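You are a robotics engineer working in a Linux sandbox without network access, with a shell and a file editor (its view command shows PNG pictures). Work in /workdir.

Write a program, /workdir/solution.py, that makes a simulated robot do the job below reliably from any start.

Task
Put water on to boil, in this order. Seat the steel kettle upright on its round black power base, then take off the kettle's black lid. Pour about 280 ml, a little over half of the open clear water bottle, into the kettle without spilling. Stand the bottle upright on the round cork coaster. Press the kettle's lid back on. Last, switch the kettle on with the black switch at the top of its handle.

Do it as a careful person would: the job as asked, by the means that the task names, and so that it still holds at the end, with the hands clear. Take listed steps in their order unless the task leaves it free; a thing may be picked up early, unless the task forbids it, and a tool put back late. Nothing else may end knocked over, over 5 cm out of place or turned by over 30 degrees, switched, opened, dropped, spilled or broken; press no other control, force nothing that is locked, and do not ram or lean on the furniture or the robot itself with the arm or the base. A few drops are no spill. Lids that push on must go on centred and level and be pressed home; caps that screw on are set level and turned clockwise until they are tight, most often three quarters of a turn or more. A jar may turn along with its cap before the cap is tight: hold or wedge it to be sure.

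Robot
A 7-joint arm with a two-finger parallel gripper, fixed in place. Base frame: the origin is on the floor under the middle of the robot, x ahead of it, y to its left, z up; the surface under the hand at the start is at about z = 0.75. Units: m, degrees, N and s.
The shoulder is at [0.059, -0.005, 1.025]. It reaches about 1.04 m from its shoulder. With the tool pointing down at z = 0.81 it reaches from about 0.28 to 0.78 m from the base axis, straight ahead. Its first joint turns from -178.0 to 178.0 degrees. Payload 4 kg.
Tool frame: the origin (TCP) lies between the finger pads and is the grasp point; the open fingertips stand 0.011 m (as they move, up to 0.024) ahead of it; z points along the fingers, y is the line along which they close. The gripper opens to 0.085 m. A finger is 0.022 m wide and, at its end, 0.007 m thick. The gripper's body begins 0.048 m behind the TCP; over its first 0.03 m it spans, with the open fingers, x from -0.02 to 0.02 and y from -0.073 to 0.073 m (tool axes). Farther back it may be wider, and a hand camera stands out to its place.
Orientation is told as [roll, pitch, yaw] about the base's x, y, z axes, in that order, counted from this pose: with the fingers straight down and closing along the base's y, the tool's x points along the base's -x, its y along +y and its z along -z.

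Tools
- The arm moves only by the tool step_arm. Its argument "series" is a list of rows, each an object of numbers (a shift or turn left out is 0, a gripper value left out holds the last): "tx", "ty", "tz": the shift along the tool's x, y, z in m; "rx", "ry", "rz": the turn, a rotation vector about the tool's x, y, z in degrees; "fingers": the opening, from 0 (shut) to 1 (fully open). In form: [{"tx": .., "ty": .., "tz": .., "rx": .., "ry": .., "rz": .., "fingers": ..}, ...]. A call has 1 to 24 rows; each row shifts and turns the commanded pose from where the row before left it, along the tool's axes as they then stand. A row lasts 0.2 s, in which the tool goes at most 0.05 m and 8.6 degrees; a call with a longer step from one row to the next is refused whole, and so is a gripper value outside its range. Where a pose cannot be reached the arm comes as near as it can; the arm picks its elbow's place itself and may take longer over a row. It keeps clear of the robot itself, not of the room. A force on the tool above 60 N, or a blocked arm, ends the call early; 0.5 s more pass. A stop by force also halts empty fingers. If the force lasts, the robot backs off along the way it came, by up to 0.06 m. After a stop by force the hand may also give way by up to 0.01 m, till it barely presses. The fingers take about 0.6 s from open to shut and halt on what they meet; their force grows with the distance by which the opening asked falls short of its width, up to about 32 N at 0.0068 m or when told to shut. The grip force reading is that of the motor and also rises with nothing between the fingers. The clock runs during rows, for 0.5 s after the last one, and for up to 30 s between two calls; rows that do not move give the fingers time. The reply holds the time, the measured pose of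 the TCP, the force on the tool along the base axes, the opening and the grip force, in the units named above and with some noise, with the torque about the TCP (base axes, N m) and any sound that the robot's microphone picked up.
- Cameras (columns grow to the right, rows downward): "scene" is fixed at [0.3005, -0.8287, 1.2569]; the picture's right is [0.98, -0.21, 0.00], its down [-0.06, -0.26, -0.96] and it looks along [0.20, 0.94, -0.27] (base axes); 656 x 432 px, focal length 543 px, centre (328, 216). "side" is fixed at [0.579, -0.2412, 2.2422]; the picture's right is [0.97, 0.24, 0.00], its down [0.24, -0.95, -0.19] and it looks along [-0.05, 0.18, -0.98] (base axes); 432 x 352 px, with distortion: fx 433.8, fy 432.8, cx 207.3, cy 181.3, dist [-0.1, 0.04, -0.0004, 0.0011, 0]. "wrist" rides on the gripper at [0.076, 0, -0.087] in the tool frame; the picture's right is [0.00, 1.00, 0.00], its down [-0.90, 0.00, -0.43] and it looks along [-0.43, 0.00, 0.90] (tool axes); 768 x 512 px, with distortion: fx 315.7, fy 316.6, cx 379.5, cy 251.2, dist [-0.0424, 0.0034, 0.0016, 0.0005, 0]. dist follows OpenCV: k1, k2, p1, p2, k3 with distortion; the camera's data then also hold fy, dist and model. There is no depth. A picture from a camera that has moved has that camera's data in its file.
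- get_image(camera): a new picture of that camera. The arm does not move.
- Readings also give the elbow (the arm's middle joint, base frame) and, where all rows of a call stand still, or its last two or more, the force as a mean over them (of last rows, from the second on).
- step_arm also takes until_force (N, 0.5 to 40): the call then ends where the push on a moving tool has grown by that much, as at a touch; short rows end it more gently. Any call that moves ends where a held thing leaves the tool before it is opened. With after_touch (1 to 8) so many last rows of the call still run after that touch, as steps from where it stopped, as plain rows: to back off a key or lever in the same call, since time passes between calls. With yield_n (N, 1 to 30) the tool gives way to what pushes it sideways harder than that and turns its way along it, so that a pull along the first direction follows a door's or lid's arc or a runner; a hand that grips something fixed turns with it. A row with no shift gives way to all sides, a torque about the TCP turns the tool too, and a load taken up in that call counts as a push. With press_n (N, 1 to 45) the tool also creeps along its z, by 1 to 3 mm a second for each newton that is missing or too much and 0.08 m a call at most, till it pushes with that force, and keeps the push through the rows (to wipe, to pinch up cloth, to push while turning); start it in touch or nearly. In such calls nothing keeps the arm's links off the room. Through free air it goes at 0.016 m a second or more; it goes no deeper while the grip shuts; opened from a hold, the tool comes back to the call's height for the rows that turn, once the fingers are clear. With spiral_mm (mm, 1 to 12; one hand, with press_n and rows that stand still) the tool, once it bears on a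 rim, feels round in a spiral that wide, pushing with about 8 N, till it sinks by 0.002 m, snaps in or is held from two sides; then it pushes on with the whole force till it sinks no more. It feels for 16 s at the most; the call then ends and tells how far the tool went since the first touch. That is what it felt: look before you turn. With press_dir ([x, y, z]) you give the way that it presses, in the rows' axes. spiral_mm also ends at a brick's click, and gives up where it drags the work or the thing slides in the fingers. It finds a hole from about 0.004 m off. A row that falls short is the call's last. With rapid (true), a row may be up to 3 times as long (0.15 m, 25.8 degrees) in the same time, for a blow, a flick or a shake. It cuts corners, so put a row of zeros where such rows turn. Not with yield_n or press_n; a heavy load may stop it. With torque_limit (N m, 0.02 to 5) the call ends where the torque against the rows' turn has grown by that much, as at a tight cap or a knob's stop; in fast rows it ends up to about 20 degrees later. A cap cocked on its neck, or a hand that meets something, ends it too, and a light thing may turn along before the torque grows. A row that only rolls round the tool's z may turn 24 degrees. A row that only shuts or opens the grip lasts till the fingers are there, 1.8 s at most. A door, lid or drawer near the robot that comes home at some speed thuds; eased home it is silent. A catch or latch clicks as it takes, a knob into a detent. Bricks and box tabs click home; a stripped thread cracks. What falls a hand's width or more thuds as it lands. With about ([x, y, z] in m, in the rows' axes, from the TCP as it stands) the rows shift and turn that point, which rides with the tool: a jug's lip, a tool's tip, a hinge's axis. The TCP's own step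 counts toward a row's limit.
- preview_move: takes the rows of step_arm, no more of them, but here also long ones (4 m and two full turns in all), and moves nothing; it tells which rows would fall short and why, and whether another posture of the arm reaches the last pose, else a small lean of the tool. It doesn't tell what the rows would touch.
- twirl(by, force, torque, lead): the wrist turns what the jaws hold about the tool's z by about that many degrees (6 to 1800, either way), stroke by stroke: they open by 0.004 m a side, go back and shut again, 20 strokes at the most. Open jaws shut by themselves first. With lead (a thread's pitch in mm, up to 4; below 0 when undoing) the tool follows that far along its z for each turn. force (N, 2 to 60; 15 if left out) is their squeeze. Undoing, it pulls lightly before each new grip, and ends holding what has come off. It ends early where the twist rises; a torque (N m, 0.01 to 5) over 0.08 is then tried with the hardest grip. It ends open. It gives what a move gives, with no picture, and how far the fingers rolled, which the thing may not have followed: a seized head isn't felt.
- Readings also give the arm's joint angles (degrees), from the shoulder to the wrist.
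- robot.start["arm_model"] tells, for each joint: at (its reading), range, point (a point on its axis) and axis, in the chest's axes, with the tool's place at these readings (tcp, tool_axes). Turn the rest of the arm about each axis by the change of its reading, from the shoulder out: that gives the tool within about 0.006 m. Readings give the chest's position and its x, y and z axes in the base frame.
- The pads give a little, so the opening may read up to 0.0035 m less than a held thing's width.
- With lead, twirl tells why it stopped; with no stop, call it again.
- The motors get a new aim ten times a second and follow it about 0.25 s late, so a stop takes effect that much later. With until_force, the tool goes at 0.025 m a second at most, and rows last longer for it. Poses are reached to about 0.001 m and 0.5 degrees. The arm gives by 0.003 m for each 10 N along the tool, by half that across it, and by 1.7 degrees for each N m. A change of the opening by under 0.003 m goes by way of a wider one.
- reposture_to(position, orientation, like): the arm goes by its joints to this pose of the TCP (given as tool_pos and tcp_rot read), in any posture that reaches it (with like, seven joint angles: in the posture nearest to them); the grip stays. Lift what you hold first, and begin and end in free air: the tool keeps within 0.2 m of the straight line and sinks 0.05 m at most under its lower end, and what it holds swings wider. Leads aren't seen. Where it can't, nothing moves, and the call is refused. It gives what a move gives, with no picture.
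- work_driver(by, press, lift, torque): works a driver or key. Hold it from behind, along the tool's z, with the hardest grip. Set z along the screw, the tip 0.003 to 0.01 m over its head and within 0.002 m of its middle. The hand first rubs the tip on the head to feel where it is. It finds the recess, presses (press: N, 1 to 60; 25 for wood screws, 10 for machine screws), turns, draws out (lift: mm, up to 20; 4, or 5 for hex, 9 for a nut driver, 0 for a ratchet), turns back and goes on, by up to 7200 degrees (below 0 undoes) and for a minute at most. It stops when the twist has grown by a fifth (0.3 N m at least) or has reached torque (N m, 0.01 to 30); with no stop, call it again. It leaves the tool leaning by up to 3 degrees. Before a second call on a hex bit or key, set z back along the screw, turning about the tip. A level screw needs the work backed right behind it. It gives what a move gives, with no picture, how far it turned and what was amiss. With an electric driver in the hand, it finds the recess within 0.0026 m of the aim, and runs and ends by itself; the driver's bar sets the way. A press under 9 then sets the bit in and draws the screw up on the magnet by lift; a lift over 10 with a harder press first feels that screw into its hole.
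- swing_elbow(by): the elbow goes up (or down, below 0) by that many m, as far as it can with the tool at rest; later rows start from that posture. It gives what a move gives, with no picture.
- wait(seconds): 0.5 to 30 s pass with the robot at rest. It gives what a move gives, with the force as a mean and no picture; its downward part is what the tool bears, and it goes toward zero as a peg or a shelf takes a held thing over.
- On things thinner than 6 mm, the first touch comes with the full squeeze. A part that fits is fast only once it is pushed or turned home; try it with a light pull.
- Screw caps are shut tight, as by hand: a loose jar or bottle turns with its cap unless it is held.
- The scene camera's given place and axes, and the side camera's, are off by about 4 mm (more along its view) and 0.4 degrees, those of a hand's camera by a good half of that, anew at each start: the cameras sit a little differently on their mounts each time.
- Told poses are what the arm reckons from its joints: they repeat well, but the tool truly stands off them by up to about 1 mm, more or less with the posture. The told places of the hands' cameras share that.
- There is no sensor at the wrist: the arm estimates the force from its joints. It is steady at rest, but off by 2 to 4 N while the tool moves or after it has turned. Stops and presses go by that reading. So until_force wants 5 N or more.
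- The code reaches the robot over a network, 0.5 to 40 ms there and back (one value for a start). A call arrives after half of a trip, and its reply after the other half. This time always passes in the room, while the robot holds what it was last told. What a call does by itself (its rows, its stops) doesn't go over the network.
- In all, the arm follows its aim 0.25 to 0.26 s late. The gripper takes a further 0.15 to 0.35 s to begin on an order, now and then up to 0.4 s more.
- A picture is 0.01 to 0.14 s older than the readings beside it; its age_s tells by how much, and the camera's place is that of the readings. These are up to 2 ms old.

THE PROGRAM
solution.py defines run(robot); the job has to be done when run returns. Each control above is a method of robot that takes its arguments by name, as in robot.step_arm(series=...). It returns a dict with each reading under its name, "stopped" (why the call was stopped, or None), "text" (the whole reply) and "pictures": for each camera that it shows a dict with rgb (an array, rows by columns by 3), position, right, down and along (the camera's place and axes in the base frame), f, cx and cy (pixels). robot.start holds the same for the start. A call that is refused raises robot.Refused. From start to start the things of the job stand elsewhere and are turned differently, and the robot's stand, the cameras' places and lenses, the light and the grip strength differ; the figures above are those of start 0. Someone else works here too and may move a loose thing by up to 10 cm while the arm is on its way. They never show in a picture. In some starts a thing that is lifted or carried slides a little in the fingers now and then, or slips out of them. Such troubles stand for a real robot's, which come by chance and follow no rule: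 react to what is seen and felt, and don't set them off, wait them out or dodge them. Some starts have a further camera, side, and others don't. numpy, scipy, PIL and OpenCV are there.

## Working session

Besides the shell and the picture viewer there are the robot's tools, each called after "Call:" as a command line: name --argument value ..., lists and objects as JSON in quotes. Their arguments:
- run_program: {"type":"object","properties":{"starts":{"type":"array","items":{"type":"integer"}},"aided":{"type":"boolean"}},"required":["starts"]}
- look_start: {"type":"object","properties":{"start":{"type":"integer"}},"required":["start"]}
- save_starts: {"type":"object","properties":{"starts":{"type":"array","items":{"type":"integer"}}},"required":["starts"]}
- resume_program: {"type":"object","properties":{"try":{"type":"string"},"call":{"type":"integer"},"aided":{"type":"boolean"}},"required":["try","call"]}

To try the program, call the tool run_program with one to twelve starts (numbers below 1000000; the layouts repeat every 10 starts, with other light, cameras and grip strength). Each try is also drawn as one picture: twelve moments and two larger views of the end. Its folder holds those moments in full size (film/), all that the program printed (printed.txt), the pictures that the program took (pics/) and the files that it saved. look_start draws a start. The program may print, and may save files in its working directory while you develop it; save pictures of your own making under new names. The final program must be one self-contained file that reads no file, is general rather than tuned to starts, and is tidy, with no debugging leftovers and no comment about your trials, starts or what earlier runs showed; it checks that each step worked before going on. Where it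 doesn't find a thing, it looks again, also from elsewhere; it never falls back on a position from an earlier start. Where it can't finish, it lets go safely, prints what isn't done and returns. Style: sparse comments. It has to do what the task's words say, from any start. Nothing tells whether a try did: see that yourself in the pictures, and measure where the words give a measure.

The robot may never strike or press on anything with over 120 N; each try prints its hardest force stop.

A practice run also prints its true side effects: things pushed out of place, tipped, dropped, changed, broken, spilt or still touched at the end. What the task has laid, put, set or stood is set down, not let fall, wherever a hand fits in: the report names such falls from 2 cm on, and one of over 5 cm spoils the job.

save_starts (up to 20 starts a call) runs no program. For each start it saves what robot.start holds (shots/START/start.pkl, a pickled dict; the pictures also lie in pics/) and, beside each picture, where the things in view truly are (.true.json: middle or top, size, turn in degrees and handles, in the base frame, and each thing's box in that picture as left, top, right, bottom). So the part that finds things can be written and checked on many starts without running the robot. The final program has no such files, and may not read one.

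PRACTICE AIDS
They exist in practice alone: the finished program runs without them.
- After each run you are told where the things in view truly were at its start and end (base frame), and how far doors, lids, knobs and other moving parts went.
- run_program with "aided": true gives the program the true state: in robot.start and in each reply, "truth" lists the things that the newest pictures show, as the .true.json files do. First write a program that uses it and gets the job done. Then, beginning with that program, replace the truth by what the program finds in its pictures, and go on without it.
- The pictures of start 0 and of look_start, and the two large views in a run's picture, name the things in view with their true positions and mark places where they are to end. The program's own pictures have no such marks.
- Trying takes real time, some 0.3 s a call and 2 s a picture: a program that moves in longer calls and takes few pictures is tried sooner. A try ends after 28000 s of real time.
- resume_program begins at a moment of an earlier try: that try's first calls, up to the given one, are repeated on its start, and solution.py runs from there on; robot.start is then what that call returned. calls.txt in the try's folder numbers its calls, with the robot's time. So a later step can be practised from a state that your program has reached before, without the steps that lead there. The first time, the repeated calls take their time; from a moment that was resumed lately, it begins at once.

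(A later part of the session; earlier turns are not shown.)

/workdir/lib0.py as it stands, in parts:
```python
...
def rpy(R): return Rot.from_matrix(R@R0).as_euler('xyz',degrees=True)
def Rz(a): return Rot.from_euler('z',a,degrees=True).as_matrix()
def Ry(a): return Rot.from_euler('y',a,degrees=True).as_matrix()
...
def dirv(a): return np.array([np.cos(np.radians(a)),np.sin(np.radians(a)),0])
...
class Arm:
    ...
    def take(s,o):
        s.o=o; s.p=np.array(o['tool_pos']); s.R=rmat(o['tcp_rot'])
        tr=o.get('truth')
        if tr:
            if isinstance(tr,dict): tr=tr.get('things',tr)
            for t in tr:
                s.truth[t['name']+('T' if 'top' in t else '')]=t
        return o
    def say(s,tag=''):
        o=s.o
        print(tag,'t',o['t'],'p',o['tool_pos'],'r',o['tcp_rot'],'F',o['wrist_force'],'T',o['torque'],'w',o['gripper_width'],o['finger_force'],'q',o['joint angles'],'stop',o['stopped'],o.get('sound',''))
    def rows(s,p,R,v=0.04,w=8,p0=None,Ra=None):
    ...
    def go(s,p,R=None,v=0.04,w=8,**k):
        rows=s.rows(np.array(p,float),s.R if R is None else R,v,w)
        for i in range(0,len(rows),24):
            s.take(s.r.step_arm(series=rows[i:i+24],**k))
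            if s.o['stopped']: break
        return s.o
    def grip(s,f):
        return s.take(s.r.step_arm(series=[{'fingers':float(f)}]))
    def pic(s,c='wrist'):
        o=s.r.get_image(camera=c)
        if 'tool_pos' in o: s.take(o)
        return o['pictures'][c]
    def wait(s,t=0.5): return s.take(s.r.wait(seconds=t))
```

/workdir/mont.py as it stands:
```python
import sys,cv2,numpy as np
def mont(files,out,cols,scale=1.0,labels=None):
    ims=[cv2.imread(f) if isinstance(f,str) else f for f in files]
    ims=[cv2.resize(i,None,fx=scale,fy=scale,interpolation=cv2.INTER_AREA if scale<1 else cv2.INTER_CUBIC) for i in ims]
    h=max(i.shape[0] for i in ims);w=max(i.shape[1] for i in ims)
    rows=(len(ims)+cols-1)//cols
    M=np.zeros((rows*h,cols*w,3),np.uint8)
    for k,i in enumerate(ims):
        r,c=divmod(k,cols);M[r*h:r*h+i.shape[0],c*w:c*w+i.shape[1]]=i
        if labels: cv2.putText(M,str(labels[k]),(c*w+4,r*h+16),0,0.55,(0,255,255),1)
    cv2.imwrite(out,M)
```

View /workdir/runs/002_start4/film.png

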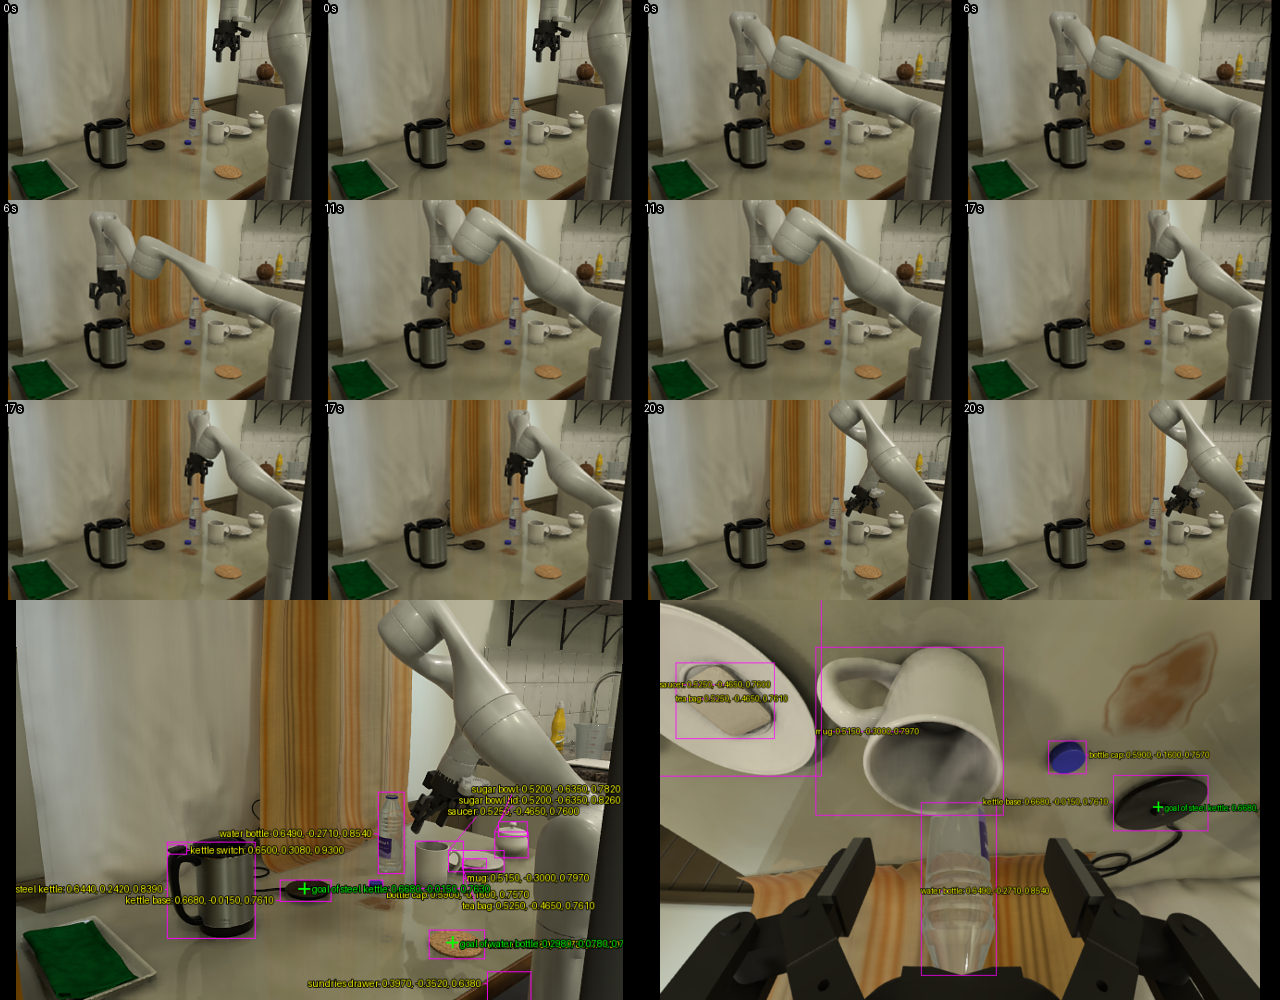

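```bash
cd /workdir; python3 -c "
from mont import *
def g(f,gam=0.55): return (255*(cv2.imread(f)/255.)**gam).astype(np.uint8)
mont([g(f'runs/002_start4/pics/{i:03d}_wrist.png') for i in (2,4,13,23)],'v/a.png',2,1.2)
"
```

```text
(no output)
```

View /workdir/v/a.png

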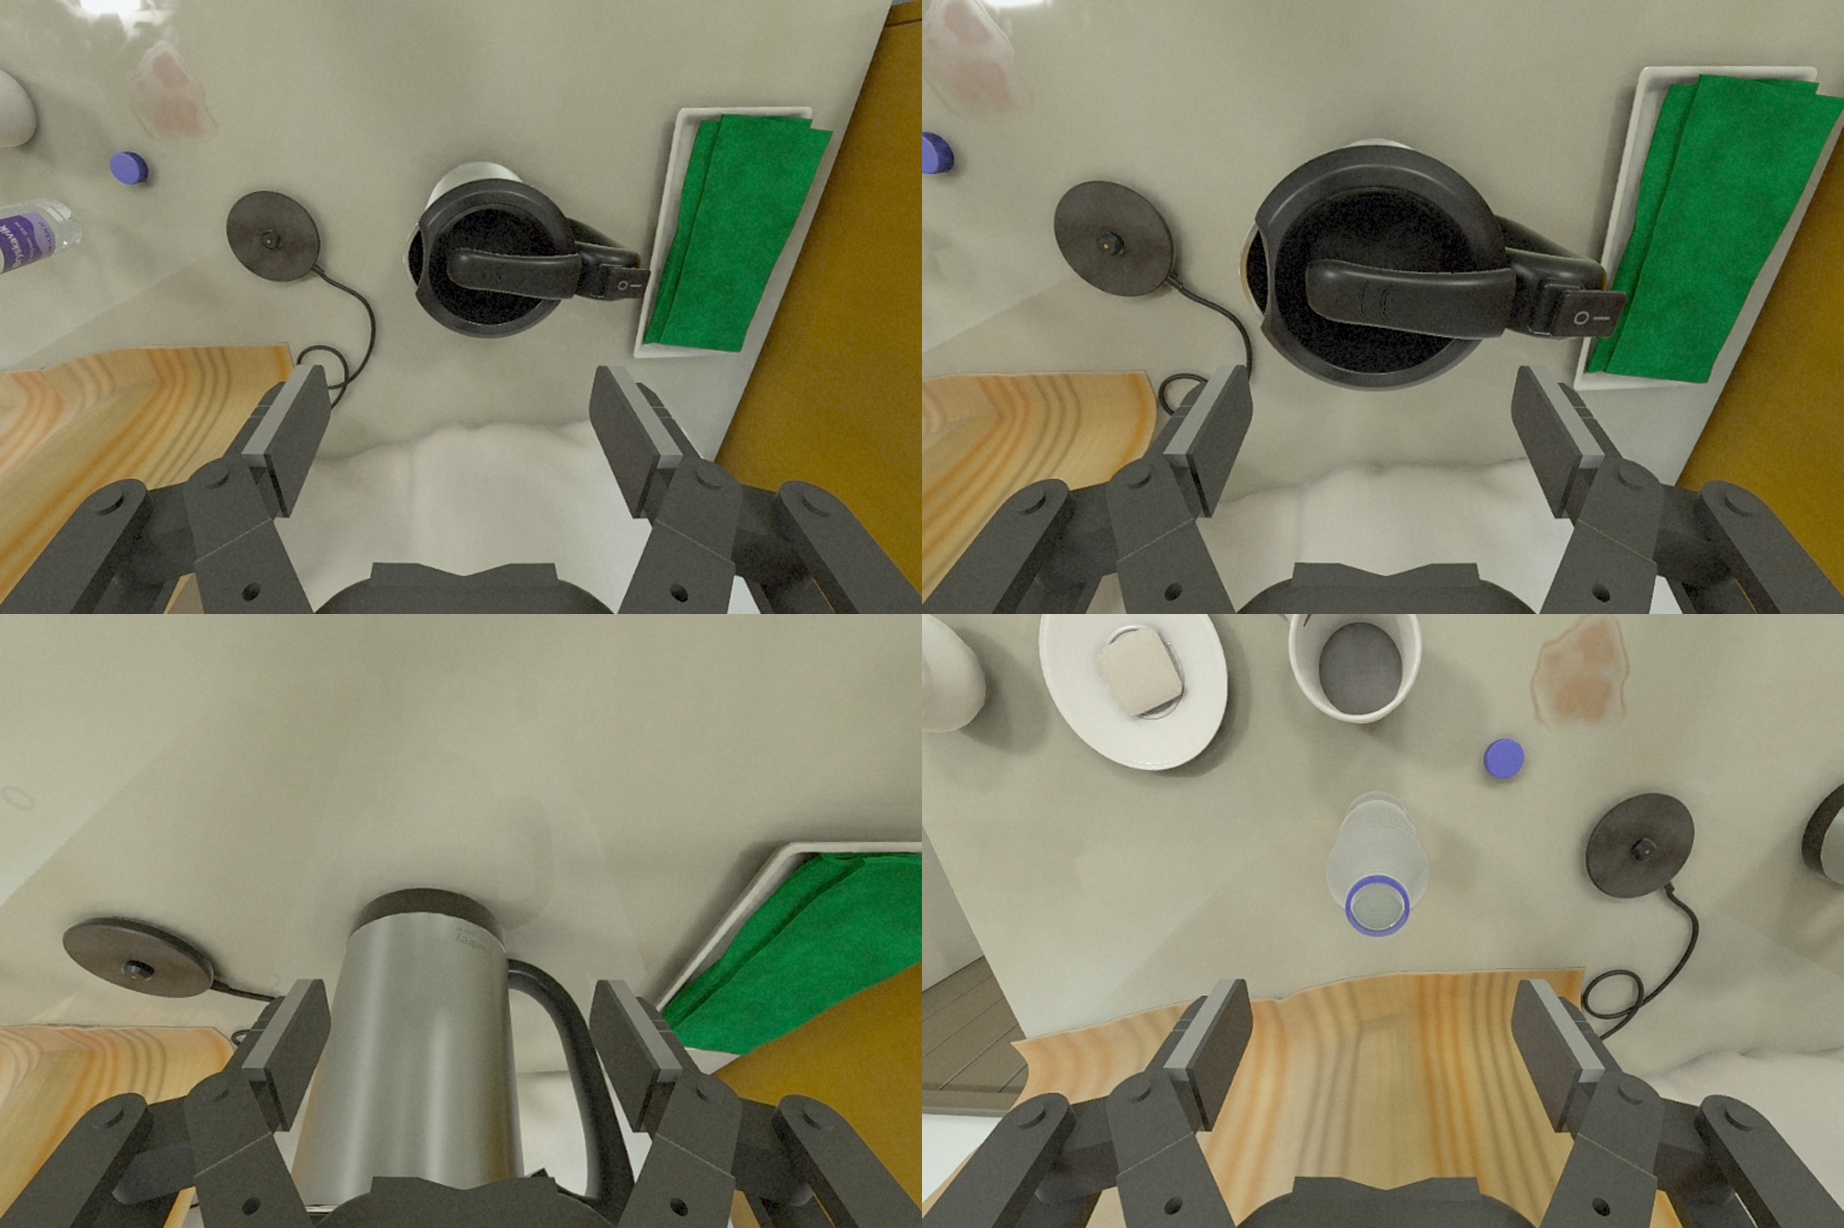

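```bash
cd /workdir; cat >> lib0.py <<'E'
def tool(az,lean,roll=0):
    "tool z leans from straight down toward azimuth az; camera on the far/upper side"
    return Rz(az)@Ry(-lean)@np.diag([1.,-1,-1])@Rz(roll)
def skew(a): return np.array([[0,-a[2],a[1]],[a[2],0,-a[0]],[-a[1],a[0],0]])
class Kin:
    def __init__(s,start):
        m=start['arm_model']; C=np.array(start['chest axes']).T; c=np.array(start['chest position'])
        s.q0=np.radians(m['at']); s.lim=np.radians(m['range'])
        s.pt=np.array(m['point'])@C.T+c; ax=np.array(m['axis'])@C.T; s.ax=ax/np.linalg.norm(ax,axis=1)[:,None]
        s.tcp=C@m['tcp']+c; s.Rt=C@np.array(m['tool_axes']).T
        s.K=np.array([skew(a) for a in s.ax]); s.K2=s.K@s.K
    def fk(s,q):
        d=q-s.q0; E=np.eye(3)+np.sin(d)[:,None,None]*s.K+(1-np.cos(d))[:,None,None]*s.K2
        R=np.eye(3);t=np.zeros(3);P=np.empty((7,3));A=np.empty((7,3))
        for i in range(7):
            P[i]=R@s.pt[i]+t;A[i]=R@s.ax[i];R=R@E[i];t=P[i]-R@s.pt[i]
        return R@s.tcp+t,R@s.Rt,P,A
    def ik(s,p,R,q,n=60,pref=None):
        q=q.copy()
        for it in range(n):
            pc,Rc,P,A=s.fk(q)
            e=np.r_[p-pc,0.3*Rot.from_matrix(R@Rc.T).as_rotvec()]
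            if np.linalg.norm(e)<2e-4 and (pref is None or it>25): return q
            J=np.vstack([np.cross(A,pc-P).T,0.3*A.T])
            Ji=J.T@np.linalg.inv(J@J.T+1e-4*np.eye(6))
            dq=Ji@e
            if pref is not None and it<25: dq+=0.3*(np.eye(7)-Ji@J)@((pref-q)*np.array([0,0,1,0,.3,0,0]))
            q=np.clip(q+dq*min(1,0.4/max(1e-9,np.abs(dq).max())),s.lim[:,0],s.lim[:,1])
        return None
def jump(a,K,p,R):
    p=np.array(p,float)
    q=K.ik(p,R,np.radians([np.degrees(np.arctan2(p[1],p[0])),20,0,90,0,40,0.]),pref=np.zeros(7))
    print('ik',None if q is None else np.degrees(q).round(1))
    kw={} if q is None else dict(like=np.degrees(q).tolist())
    a.take(a.r.reposture_to(position=p.tolist(),orientation=rpy(R).tolist(),**kw)); a.say('jump')
E
cat lib0.py > solution.py; cat >> solution.py <<'E'
def run(robot):
    a=Arm(robot);K=Kin(robot.start)
    k=a.truth['steel kettle']; yaw=k['yaw']; c=np.array(k['centre'])-0.025*dirv(yaw); c[2]=0.75
    jump(a,K,[0.5,0,1.2],tool(0,35));a.pic()
    print(a.o['text'])
    o=robot.preview_move(series=a.rows(np.array([0.8,0,0.95]),tool(0,0),v=1,w=90)); print(o)
    o=robot.preview_move(series=a.rows(np.array([0.7,0,0.95]),tool(0,0),v=1,w=90)); print(o)
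    u=dirv(yaw);t=dirv(yaw-90)
    a.go(c+0.04*u-0.16*t+Z*0.3,tool(yaw-90,70));a.say();a.pic()
    a.go(c+0.04*u-0.13*t+Z*0.13,tool(yaw-90,90));a.say();a.pic();a.pic('scene')
    a.go(c+0.04*u-0.11*t+Z*0.115,tool(yaw-90,95));a.say();a.pic()
    a.go(c+0.04*u-0.13*t+Z*0.25,tool(yaw-90,70));a.say()
    a.go(c+0.02*u-0.04*t+Z*0.23,tool(yaw-90,45));a.say();a.pic()
    a.go(c+0.02*u-0.03*t+Z*0.22,tool(yaw-90,25));a.say();a.pic()
    w=np.array(a.truth['water bottle']['centre']);w[2]=0.75
    a.go(w-0.2*dirv(-50)+Z*0.25,tool(-50,70));a.say();a.pic()
    a.go(w-0.13*dirv(-50)+Z*0.11,tool(-50,90));a.say();a.pic();a.pic('scene')
    print(a.truth)
E
```

```text
(no output)
```

Call:
run_program --starts '[4]' --aided true

```text
start 4: the program ran to its end; ended at 23 s after 21 calls; force stops 0; side effects: none; picture: runs/003_start4/film.png
truly, at the start (base frame, m): steel kettle middle [0.644, 0.242, 0.839], turned 85.0 degrees; kettle base top [0.668, -0.015, 0.763], turned -20.0 degrees; water bottle middle [0.649, -0.271, 0.854], turned 173.0 degrees; coaster top [0.298, -0.078, 0.756], turned -96.0 degrees; kettle switch middle [0.65, 0.308, 0.93], turned to 0.0 degrees (shut 0.0, open 14.0); mug middle [0.515, -0.3, 0.797], turned -125.0 degrees; bottle cap middle [0.59, -0.16, 0.757], turned -90.0 degrees; coaster middle [0.298, -0.078, 0.753], turned -96.0 degrees
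truly, at the end (base frame, m): steel kettle middle [0.644, 0.242, 0.839], turned 85.0 degrees; kettle base top [0.668, -0.015, 0.763], turned -20.0 degrees; water bottle middle [0.649, -0.271, 0.854], turned 173.0 degrees; coaster top [0.298, -0.078, 0.756], turned -96.0 degrees; kettle switch middle [0.65, 0.308, 0.93], turned to 0.0 degrees (shut 0.0, open 14.0); bottle cap middle [0.59, -0.16, 0.757], turned -90.0 degrees; mug middle [0.515, -0.3, 0.797], turned -125.0 degrees; kettle base middle [0.668, -0.015, 0.761], turned 57.0 degrees; coaster middle [0.298, -0.078, 0.753], turned -96.0 degrees; tea bag middle [0.525, -0.465, 0.761]; saucer middle [0.525, -0.465, 0.76], turned -90.0 degrees; sundries drawer middle [0.397, -0.352, 0.638], slid to 0.0 (shut 0.0, open 0.31); kettle cord middle [0.856, 0.02, 0.76]; kettle lid middle [0.642, 0.217, 0.912], turned 85.0 degrees; socket lead middle [0.975, -0.127, 0.865]
truly, parts that move: kettle switch turns from 0 (shut) to 14 (open) degrees: 0 at the start, 0 to 0 on the way, 0 at the end; sundries drawer slides from 0 (shut) to 310 (open) mm: 0 at the start, 0 to 0 on the way, 0 at the end
0.756], 'size': [0.08, 0.08], 'yaw': -96.0}, 'kettle switch': {'name': 'kettle switch', 'centre': [0.65, 0.308, 0.93], 'handles': [[0.651, 0.318, 0.931]], 'moves': 'turns', 'axis': [-1.0, 0.08, 0.0], 'pivot': [0.649, 0.294, 0.929], 'now': 0.0, 'shut_open': [0.0, 14.0]}, 'mug': {'name': 'mug', 'centre': [0.515, -0.3, 0.797], 'size': [0.116, 0.078, 0.095], 'yaw': -125.0, 'tilt': 0, 'foot_top_z': [0.75, 0.845], 'handles': [[0.484, -0.344, 0.805]]}, 'bottle cap': {'name': 'bottle cap', 'centre': [0.59, -0.16, 0.757], 'size': [0.032, 0.032, 0.014], 'yaw': -90.0, 'tilt': 0, 'foot_top_z': [0.75, 0.763]}, 'coaster': {'name': 'coaster',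 'centre': [0.298, -0.078, 0.753], 'size': [0.1, 0.1, 0.006], 'yaw': -96.0, 'tilt': 0, 'foot_top_z': [0.75, 0.756]}, 'kettle lid': {'name': 'kettle lid', 'centre': [0.642, 0.217, 0.912], 'size': [0.114, 0.119, 0.052], 'yaw': 85.0, 'tilt': 0, 'foot_top_z': [0.886, 0.938], 'handles': [[0.642, 0.217, 0.93]]}, 'white tray': {'name': 'white tray', 'centre': [0.676, 0.479, 0.758], 'size': [0.136, 0.288, 0.017], 'yaw': -87.0, 'tilt': 0, 'foot_top_z': [0.75, 0.767]}, 'face cloth': {'name': 'face cloth', 'centre': [0.674, 0.493, 0.764], 'corners': [[0.801, 0.429, 0.765], [0.807, 0.549, 0.773], [0.55, 0.552, 0.783], [0.545, 0.434, 0.763]], 'top_z': 0.783, 'own_corners': [[0.539, 0.446, 0.773], [0.541, 0.537, 0.773], [0.803, 0.536, 0.77], [0.8, 0.444, 0.767]], 'lies_open': 0.36}, 'kettle base': {'name': 'kettle base', 'centre': [0.668, -0.015, 0.761], 'size': [0.106, 0.106, 0.022], 'yaw': 57.0, 'tilt': 0, 'foot_top_z': [0.75, 0.771]}, 'kettle cord': {'name': 'kettle cord', 'centre': [0.856, 0.02, 0.76], 'corners': [[0.965, -0.058, 0.792], [0.763, 0.084, 0.753], [0.708, 0.03, 0.757], [0.968, -0.096, 0.8]], 'top_z': 0.805}, 'tea bag': {'name': 'tea bag', 'centre': [0.525, -0.465, 0.761], 'corners': [[0.552, -0.485, 0.761], [0.533, -0.432, 0.761], [0.498, -0.445, 0.761], [0.517, -0.498, 0.761]], 'top_z': 0.765}, 'saucer': {'name': 'saucer', 'centre': [0.525, -0.465, 0.76], 'size': [0.15, 0.148, 0.02], 'yaw': -90.0, 'tilt': 0, 'foot_top_z': [0.75, 0.77]}, 'sundries drawer': {'name': 'sundries drawer', 'centre': [0.397, -0.352, 0.638], 'handles': [[0.205, -0.352, 0.657]], 'moves': 'slides', 'axis': [-1.0, 0.0, 0.0], 'now': 0.0, 'shut_open': [0.0, 0.31]}, 'socket lead': {'name': 'socket lead', 'centre': [0.975, -0.127, 0.865], 'corners': [[1.026, -0.264, 0.876], [0.957, -0.051, 0.892], [0.943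, -0.056, 0.868], [1.026, -0.264, 0.876]], 'top_z': 0.91}}
```

```bash
cd /workdir; head -n -1 runs/003_start4/printed.txt | cut -c1-700 | grep -v -E '^(t|tool_pos|tcp_rot|wrist_force|torque|gripper_width|finger_force|chest.*|elbow):'; ls runs/003_start4/pics/*.png | xargs -n1 basename | tr '\n' ' '; cat >> mont.py <<'E'
import glob,json
def g(f,gam=0.55): return (255*(cv2.imread(f)/255.)**gam).astype(np.uint8)
def load(f):
    d=json.load(open(f[:-4]+'.json'))
    for k in ('position','right','down','along','dist'):
        if k in d: d[k]=np.array(d[k],float)
    d['rgb']=cv2.imread(f)[:,:,::-1].copy(); return d
E
python3 -c "
from mont import *
fs=sorted(glob.glob('runs/003_start4/pics/*wrist.png'))[1:]
mont([g(fs[i]) for i in (0,2,3,4,5,7)],'v/a.png',2,1.1)
"
```

```text
ik [-0.3 -7.1  0.  95.  -0.2 57.   0.3]
jump t 8.1 p [0.5002, -0.0001, 1.2002] r [-0.3, 35.1, 179.8] F [0.9, 0.9, 2.8] T [-0.29, 0.56, 0.06] w 0.0853 0.0 q [3.2, -7.2, 3.1, 95.1, 0.2, 57.0, -0.2] stop None 
joint angles: [3.2, -7.2, 3.1, 95.1, 0.2, 57.0, -0.2]
{'stopped': None, 'text': 'would fall short: row 1 (row 1: joint 4 at its end (1 is at the shoulder); short by 0.04 m and 4.0 degrees; no clear posture reaches the last pose from here; it does with the tool turned by [21.0, -21.0, 0.0] degrees about the base axes)', 'would fall short': 'row 1 (row 1: joint 4 at its end (1 is at the shoulder); short by 0.04 m and 4.0 degrees; no clear posture reaches the last pose from here; it does with the tool turned by [21.0, -21.0, 0.0] degrees about the base axes)', 'truth': [{'name': 'steel kettle', 'centre': [0.644, 0.242, 0.839], 'size': [0.168, 0.113, 0.179], 'yaw': 85.0, 'tilt': 0, 'foot_top_z': [0.75, 0.928], 'handles': [[0.65, 0.315, 0.855]]}, {'
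{'stopped': None, 'text': 'every row is in reach', 'every row is in reach': '', 'truth': [{'name': 'steel kettle', 'centre': [0.644, 0.242, 0.839], 'size': [0.168, 0.113, 0.179], 'yaw': 85.0, 'tilt': 0, 'foot_top_z': [0.75, 0.928], 'handles': [[0.65, 0.315, 0.855]]}, {'name': 'kettle base', 'top': [0.668, -0.015, 0.763], 'size': [0.02, 0.02], 'yaw': -20.0}, {'name': 'water bottle', 'centre': [0.649, -0.271, 0.854], 'size': [0.061, 0.058, 0.209], 'yaw': 173.0, 'tilt': 0, 'foot_top_z': [0.75, 0.959]}, {'name': 'coaster', 'top': [0.298, -0.078, 0.756], 'size': [0.08, 0.08], 'yaw': -96.0}, {'name': 'kettle switch', 'centre': [0.65, 0.308, 0.93], 'handles': [[0.651, 0.318, 0.931]], 'moves': 'turn
 t 12.5 p [0.4853, 0.2693, 1.0489] r [0.8, 70.0, 175.9] F [0.6, 1.0, 3.6] T [-0.02, 0.83, -0.08] w 0.0853 0.0 q [26.5, 31.8, -52.9, 124.3, 100.4, 88.1, -140.7] stop None 
 t 14.0 p [0.5149, 0.27, 0.8891] r [-1.8, 88.8, 172.8] F [0.2, 0.6, 3.3] T [-0.07, 0.72, 0.17] w 0.0853 0.1 q [41.7, 70.6, -28.8, 123.2, 120.9, 117.6, -175.3] stop None 
 t 15.6 p [0.5183, 0.2708, 0.886] r [18.3, 89.1, -167.1] F [-1.1, -0.3, 4.0] T [-0.15, 0.8, 0.22] w 0.0853 0.1 q [41.7, 71.1, -28.1, 122.4, 121.6, 117.4, -174.9] stop None 
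 t 16.7 p [0.515, 0.2675, 0.9998] r [0.6, 70.3, 175.8] F [0.7, 1.0, 2.9] T [-0.13, 0.72, -0.05] w 0.0853 0.1 q [27.2, 39.4, -47.0, 125.3, 108.6, 88.7, -147.1] stop None 
 t 18.0 p [0.6041, 0.2413, 0.98] r [0.0, 44.8, 174.7] F [0.5, 0.3, 4.6] T [0.01, 0.76, 0.12] w 0.0853 0.2 q [2.9, 37.0, -54.7, 104.0, 88.4, 59.5, -106.4] stop None 
 t 19.2 p [0.6137, 0.2397, 0.9705] r [-0.1, 25.0, 175.3] F [-0.5, 0.6, 2.7] T [-0.29, 0.27, 0.06] w 0.0853 0.2 q [-2.6, 43.9, -61.1, 84.9, 64.2, 66.2, -75.6] stop None 
 t 21.9 p [0.5201, -0.1183, 0.9992] r [-0.4, 70.0, 129.7] F [0.7, 2.3, 3.2] T [0.24, 0.52, -0.17] w 0.0853 0.1 q [-5.8, 31.8, -35.4, 133.1, 102.1, 82.6, -156.1] stop None 
 t 23.4 p [0.5583, -0.162, 0.8858] r [-1.0, 86.3, 128.7] F [-0.5, -0.1, 4.2] T [0.43, 0.62, 0.25] w 0.0853 0.1 q [-9.2, 70.1, -29.9, 127.8, 124.9, 117.5, -175.5] stop None 
000_scene.png 000_side.png 000_wrist.png 003_wrist.png 007_wrist.png 010_wrist.png 011_scene.png 013_wrist.png 016_wrist.png 019_wrist.png 021_wrist.png 023_wrist.png 024_scene.png 
```

View /workdir/v/a.png

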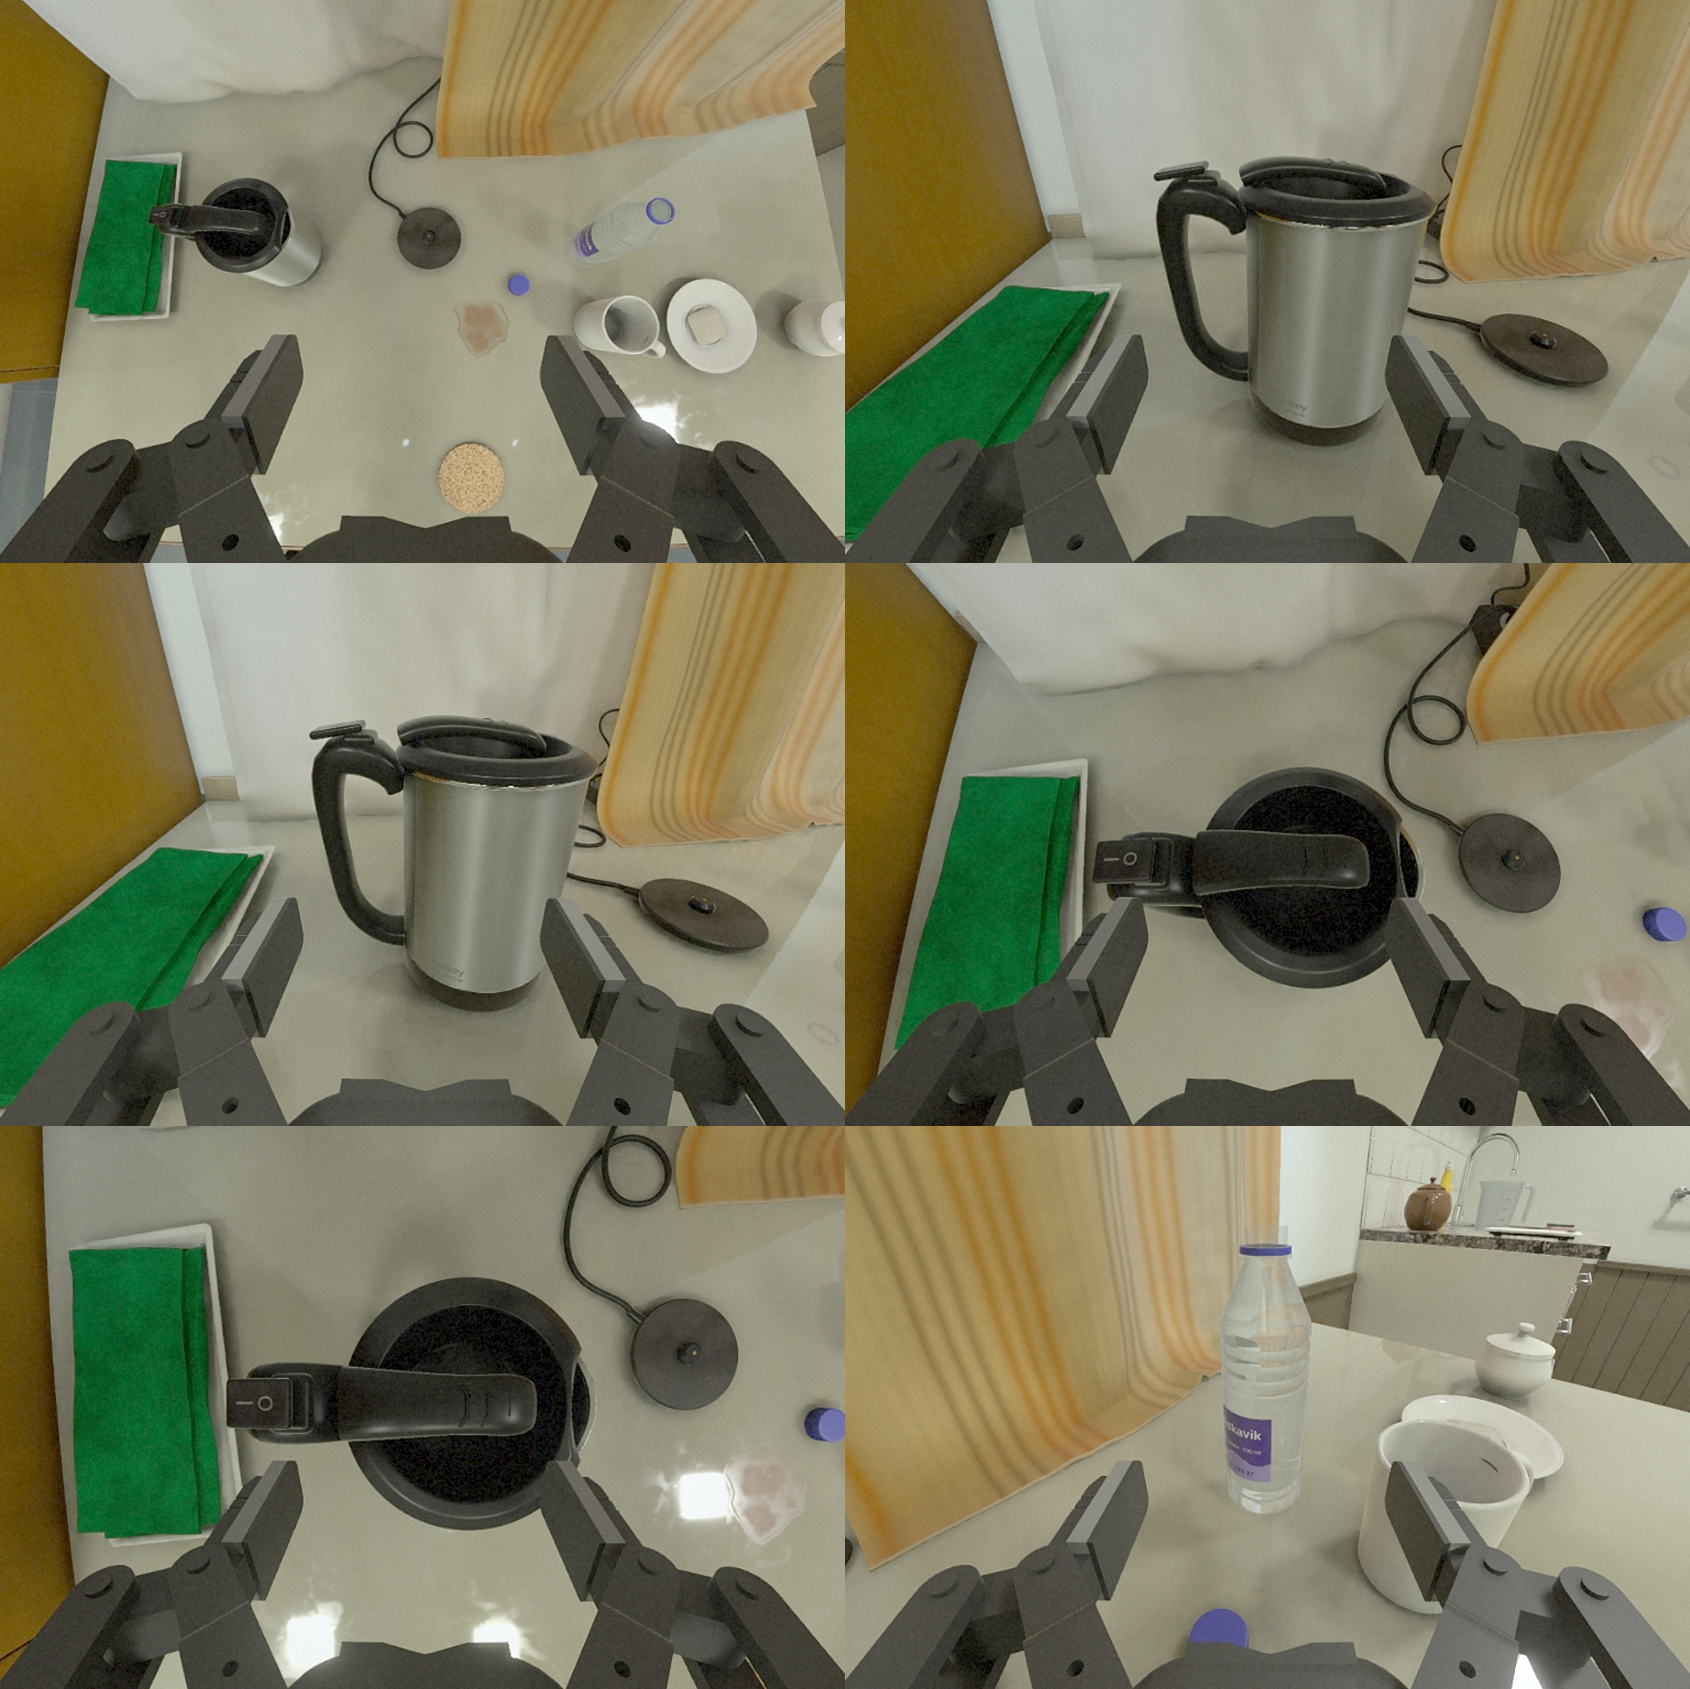

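```bash
cd /workdir; cat >> lib0.py <<'E'
def project(cam,P):
    d=np.asarray(P,float)-cam['position']
    z=np.maximum(d@cam['along'],1e-6);x=d@cam['right']/z;y=d@cam['down']/z
    if cam.get('dist') is not None:
        k1,k2,p1,p2,k3=cam['dist'];r=x*x+y*y;g=1+r*(k1+r*(k2+r*k3))
        x,y=x*g+2*p1*x*y+p2*(r+2*x*x),y*g+p1*(r+2*y*y)+2*p2*x*y
    return np.stack([cam['f']*x+cam['cx'],cam.get('fy',cam['f'])*y+cam['cy']],-1)
E
cat >> mont.py <<'E'
from lib0 import *
def rect(cam,o,u,v,ur,vr,res=0.0003,gam=0.5,grid=0.01):
    a=np.arange(ur[0],ur[1],res);b=np.arange(vr[1],vr[0],-res)
    P=np.asarray(o)+a[None,:,None]*u+b[:,None,None]*v
    uv=project(cam,P).astype(np.float32)
    im=cv2.remap(cam['rgb'][:,:,::-1],uv[...,0],uv[...,1],cv2.INTER_CUBIC)
    im=(255*(im/255.)**gam).astype(np.uint8);ov=im.copy()
    if grid:
      for k in range(int(np.ceil(ur[0]/grid)),int(ur[1]/grid)+1):
        x=int(round((k*grid-ur[0])/res));cv2.line(ov,(x,0),(x,9999),(0,255,255),1)
        if k%2==0:
            for t in (im,ov): cv2.putText(t,str(round(k*grid*1000)),(x+1,12),0,0.4,(0,0,255),1)
      for k in range(int(np.ceil(vr[0]/grid)),int(vr[1]/grid)+1):
        y=int(round((vr[1]-k*grid)/res));cv2.line(ov,(0,y),(9999,y),(0,255,255),1)
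        if k%2==0:
            for t in (im,ov): cv2.putText(t,str(round(k*grid*1000)),(1,y-1),0,0.4,(0,0,255),1)
    return cv2.addWeighted(im,0.75,ov,0.25,0)
E
python3 -c "
from mont import *
d='runs/003_start4/pics/'
c=np.array([0.642,0.217,0.75]);u=dirv(85)
A=rect(load(d+'013_wrist.png'),c,u,Z,(-0.075,0.125),(-0.02,0.22))
B=rect(load(d+'019_wrist.png'),c+Z*0.175,u,dirv(175),(-0.075,0.125),(-0.12,0.12))
C=rect(load(d+'023_wrist.png'),[0.649,-0.271,0.75],dirv(-140),Z,(-0.05,0.05),(-0.02,0.22),gam=0.9)
cv2.imwrite('v/a.png',np.hstack([A,B,C]))
"
```

```text
(no output)
```

View /workdir/v/a.png

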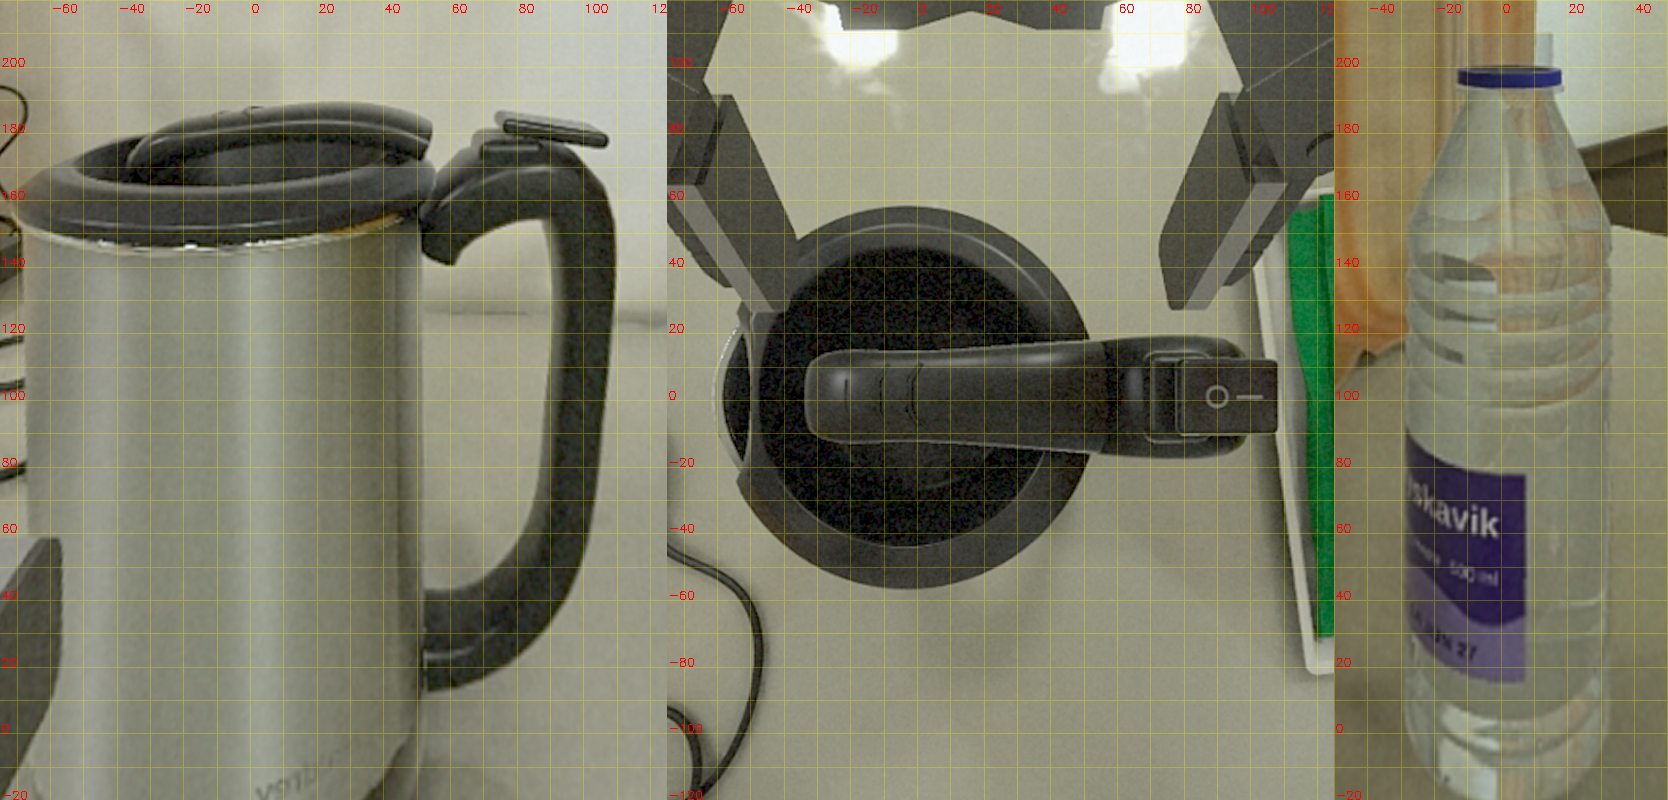

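```bash
cd /workdir; cat lib0.py > solution.py; cat >> solution.py <<'E'
def run(robot):
    a=Arm(robot);K=Kin(robot.start)
    jump(a,K,[0.5,0,1.15],tool(0,25));a.pic()
    for phi,r,z in [(0,0.075,0.165),(0,0.085,0.16),(0,0.096,0.15),(-20,0.085,0.16),(25,0.09,0.155),(45,0.096,0.135),(45,0.085,0.16),(70,0.097,0.115)]:
        k=a.truth['steel kettle']; yaw=k['yaw']; c=np.array(k['centre'])-0.025*dirv(yaw); c[2]=0.75
        R=tool(yaw+180,phi); p=c+r*dirv(yaw)+Z*z
        a.go(p-0.07*R[:,2]+Z*0.03,R);a.grip(0.7)
        a.go(p-0.05*R[:,2],R)
        a.go(p,R,v=0.015);a.wait();F0=np.array(a.o['wrist_force']);T0=np.array(a.o['torque'])
        a.grip(0);w=a.o['gripper_width'],a.o['finger_force']
        a.go(p+Z*0.04,R,v=0.008);a.go(p+Z*0.04+[0.05,0,0],R,v=0.02);a.go(p+Z*0.04,R,v=0.02);a.wait(3);dF=a.o['wrist_force']-F0;dT=a.o['torque']-T0
        a.pic('scene');k=a.truth['steel kettle']
        print(phi,r,z,'w',w,a.o['gripper_width'],dF.round(1),dT.round(2),k['centre'],k['yaw'],k['tilt'],k['foot_top_z'],a.truth['kettle switch']['now'],(a.p-p).round(4))
        a.go(p,R,v=0.005);a.grip(0.7);a.go(p-0.07*R[:,2],R);a.pic('side')
    print('.'*1500)
E
```

```text
(no output)
```

Call:
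run_program --starts '[3]' --aided true

```text
start 3: the program ran to its end; ended at 167 s after 122 calls; force stops 0; side effects: none; picture: runs/004_start3/film.png
truly, at the start (base frame, m): steel kettle middle [0.56, 0.127, 0.839], turned 90.0 degrees; kettle base top [0.714, 0.091, 0.763], turned 166.0 degrees; water bottle middle [0.645, -0.14, 0.854], turned -72.0 degrees; coaster top [0.442, -0.242, 0.756], turned -70.0 degrees; kettle switch middle [0.56, 0.193, 0.93], turned to 0.0 degrees (shut 0.0, open 14.0); kettle lid middle [0.56, 0.102, 0.912], turned 90.0 degrees
truly, at the end (base frame, m): steel kettle middle [0.546, 0.214, 0.839], turned 96.0 degrees; kettle base top [0.714, 0.091, 0.763], turned 166.0 degrees; water bottle middle [0.645, -0.14, 0.854], turned -72.0 degrees; coaster top [0.442, -0.242, 0.756], turned -70.0 degrees; kettle switch middle [0.539, 0.28, 0.93], turned to -0.0 degrees (shut 0.0, open 14.0); kettle lid middle [0.548, 0.189, 0.913], turned 107.0 degrees; kettle base middle [0.714, 0.091, 0.761], turned -117.0 degrees; white tray middle [0.726, 0.379, 0.758], turned -88.0 degrees; face cloth middle [0.724, 0.392, 0.764], its own corners [[0.589, 0.346, 0.773], [0.591, 0.437, 0.773], [0.853, 0.436, 0.77], [0.85, 0.344, 0.767]], 36% lying open; cutlery drawer middle [0.447, 0.135, 0.638], slid to 0.0 (shut 0.0, open 0.31); kettle cord middle [0.84, -0.086, 0.769]
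truly, parts that move: kettle switch turns from 0 (shut) to 14 (open) degrees: 0 at the start, 0 to 0 on the way, -0 at the end; cutlery drawer slides from 0 (shut) to 310 (open) mm: 0 at the start, 0 to 0 on the way, 0 at the end
-1.6 -0.9 -4.3] [ 0.23 -0.31  0.09] [0.557, 0.174, 0.864] 88.0 24 [0.748, 0.981] -0.0 [ 0.0003 -0.0002  0.0397]
0 0.096 0.15 w (0.0391, 29.0) 0.0395 [ 1.1 -0.2 -2.3] [-0.01 -0.13 -0.08] [0.552, 0.191, 0.863] 92.0 22 [0.749, 0.977] -0.0 [ 0.0011 -0.001   0.0389]
-20 0.085 0.16 w (0.0384, 32.7) 0.0384 [ 1.7 -1.9 -2.9] [0.38 0.22 0.07] [0.549, 0.207, 0.865] 93.0 25 [0.748, 0.981] -0.0 [-0.0003 -0.0002  0.0403]
25 0.09 0.155 w (0.0559, 30.9) 0.0384 [  8.4 -10.3 -37.8] [ 0.76 -0.22  0.09] [0.539, 0.235, 0.845] 101.0 4 [0.749, 0.941] -0.0 [0.0013 0.001  0.0373]
45 0.096 0.135 w (0.0327, 32.7) 0.0327 [-0.5 -0.7  0.6] [ 0.17 -0.02  0.11] [0.546, 0.218, 0.839] 93.0 0 [0.75, 0.928] -0.0 [ 0.0135 -0.0421  0.0646]
45 0.085 0.16 w (0.0, 23.1) 0.0 [ 0.7  0.3 -1.6] [-0.3  -0.07 -0.16] [0.546, 0.214, 0.839] 96.0 0 [0.75, 0.928] -0.0 [ 0.0086 -0.031   0.051 ]
70 0.097 0.115 w (0.0, 24.2) 0.0 [ 0.8 -0.7 -0.6] [ 0.17  0.1  -0.12] [0.546, 0.214, 0.839] 96.0 0 [0.75, 0.928] -0.0 [ 0.0302 -0.0784  0.1117]
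............................................................................................................................................................................................................................................................................................................................................................................................................................................................................................................................................................................................................................................................................................................................................................................................................................................................................................................................................................................................................................................................................................................................................................................................................................................................................................................................................................................................................................................................................................................................................................
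```

```bash
cd /workdir; head -n -1 runs/004*/printed.txt
```

```text
ik [-0.2 -0.6 -0.  93.4 -0.1 62.3  0.3]
jump t 9.2 p [0.5003, -0.0003, 1.1501] r [0.0, 25.2, -180.0] F [-0.2, 0.9, 0.7] T [-0.09, 0.14, -0.27] w 0.0851 0.1 q [8.4, -1.0, 8.5, 93.8, 0.0, 62.0, 0.3] stop None 
0 0.075 0.165 w (0.0384, 32.9) 0.0384 [ 3.6 -0.7 -5. ] [ 0.29  0.44 -0.13] [0.56, 0.161, 0.864] 90.0 23 [0.748, 0.98] -0.0 [-0.0004 -0.0006  0.0392]
0 0.085 0.16 w (0.0384, 32.6) 0.0384 [-1.6 -0.9 -4.3] [ 0.23 -0.31  0.09] [0.557, 0.174, 0.864] 88.0 24 [0.748, 0.981] -0.0 [ 0.0003 -0.0002  0.0397]
0 0.096 0.15 w (0.0391, 29.0) 0.0395 [ 1.1 -0.2 -2.3] [-0.01 -0.13 -0.08] [0.552, 0.191, 0.863] 92.0 22 [0.749, 0.977] -0.0 [ 0.0011 -0.001   0.0389]
-20 0.085 0.16 w (0.0384, 32.7) 0.0384 [ 1.7 -1.9 -2.9] [0.38 0.22 0.07] [0.549, 0.207, 0.865] 93.0 25 [0.748, 0.981] -0.0 [-0.0003 -0.0002  0.0403]
25 0.09 0.155 w (0.0559, 30.9) 0.0384 [  8.4 -10.3 -37.8] [ 0.76 -0.22  0.09] [0.539, 0.235, 0.845] 101.0 4 [0.749, 0.941] -0.0 [0.0013 0.001  0.0373]
45 0.096 0.135 w (0.0327, 32.7) 0.0327 [-0.5 -0.7  0.6] [ 0.17 -0.02  0.11] [0.546, 0.218, 0.839] 93.0 0 [0.75, 0.928] -0.0 [ 0.0135 -0.0421  0.0646]
45 0.085 0.16 w (0.0, 23.1) 0.0 [ 0.7  0.3 -1.6] [-0.3  -0.07 -0.16] [0.546, 0.214, 0.839] 96.0 0 [0.75, 0.928] -0.0 [ 0.0086 -0.031   0.051 ]
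70 0.097 0.115 w (0.0, 24.2) 0.0 [ 0.8 -0.7 -0.6] [ 0.17  0.1  -0.12] [0.546, 0.214, 0.839] 96.0 0 [0.75, 0.928] -0.0 [ 0.0302 -0.0784  0.1117]
```

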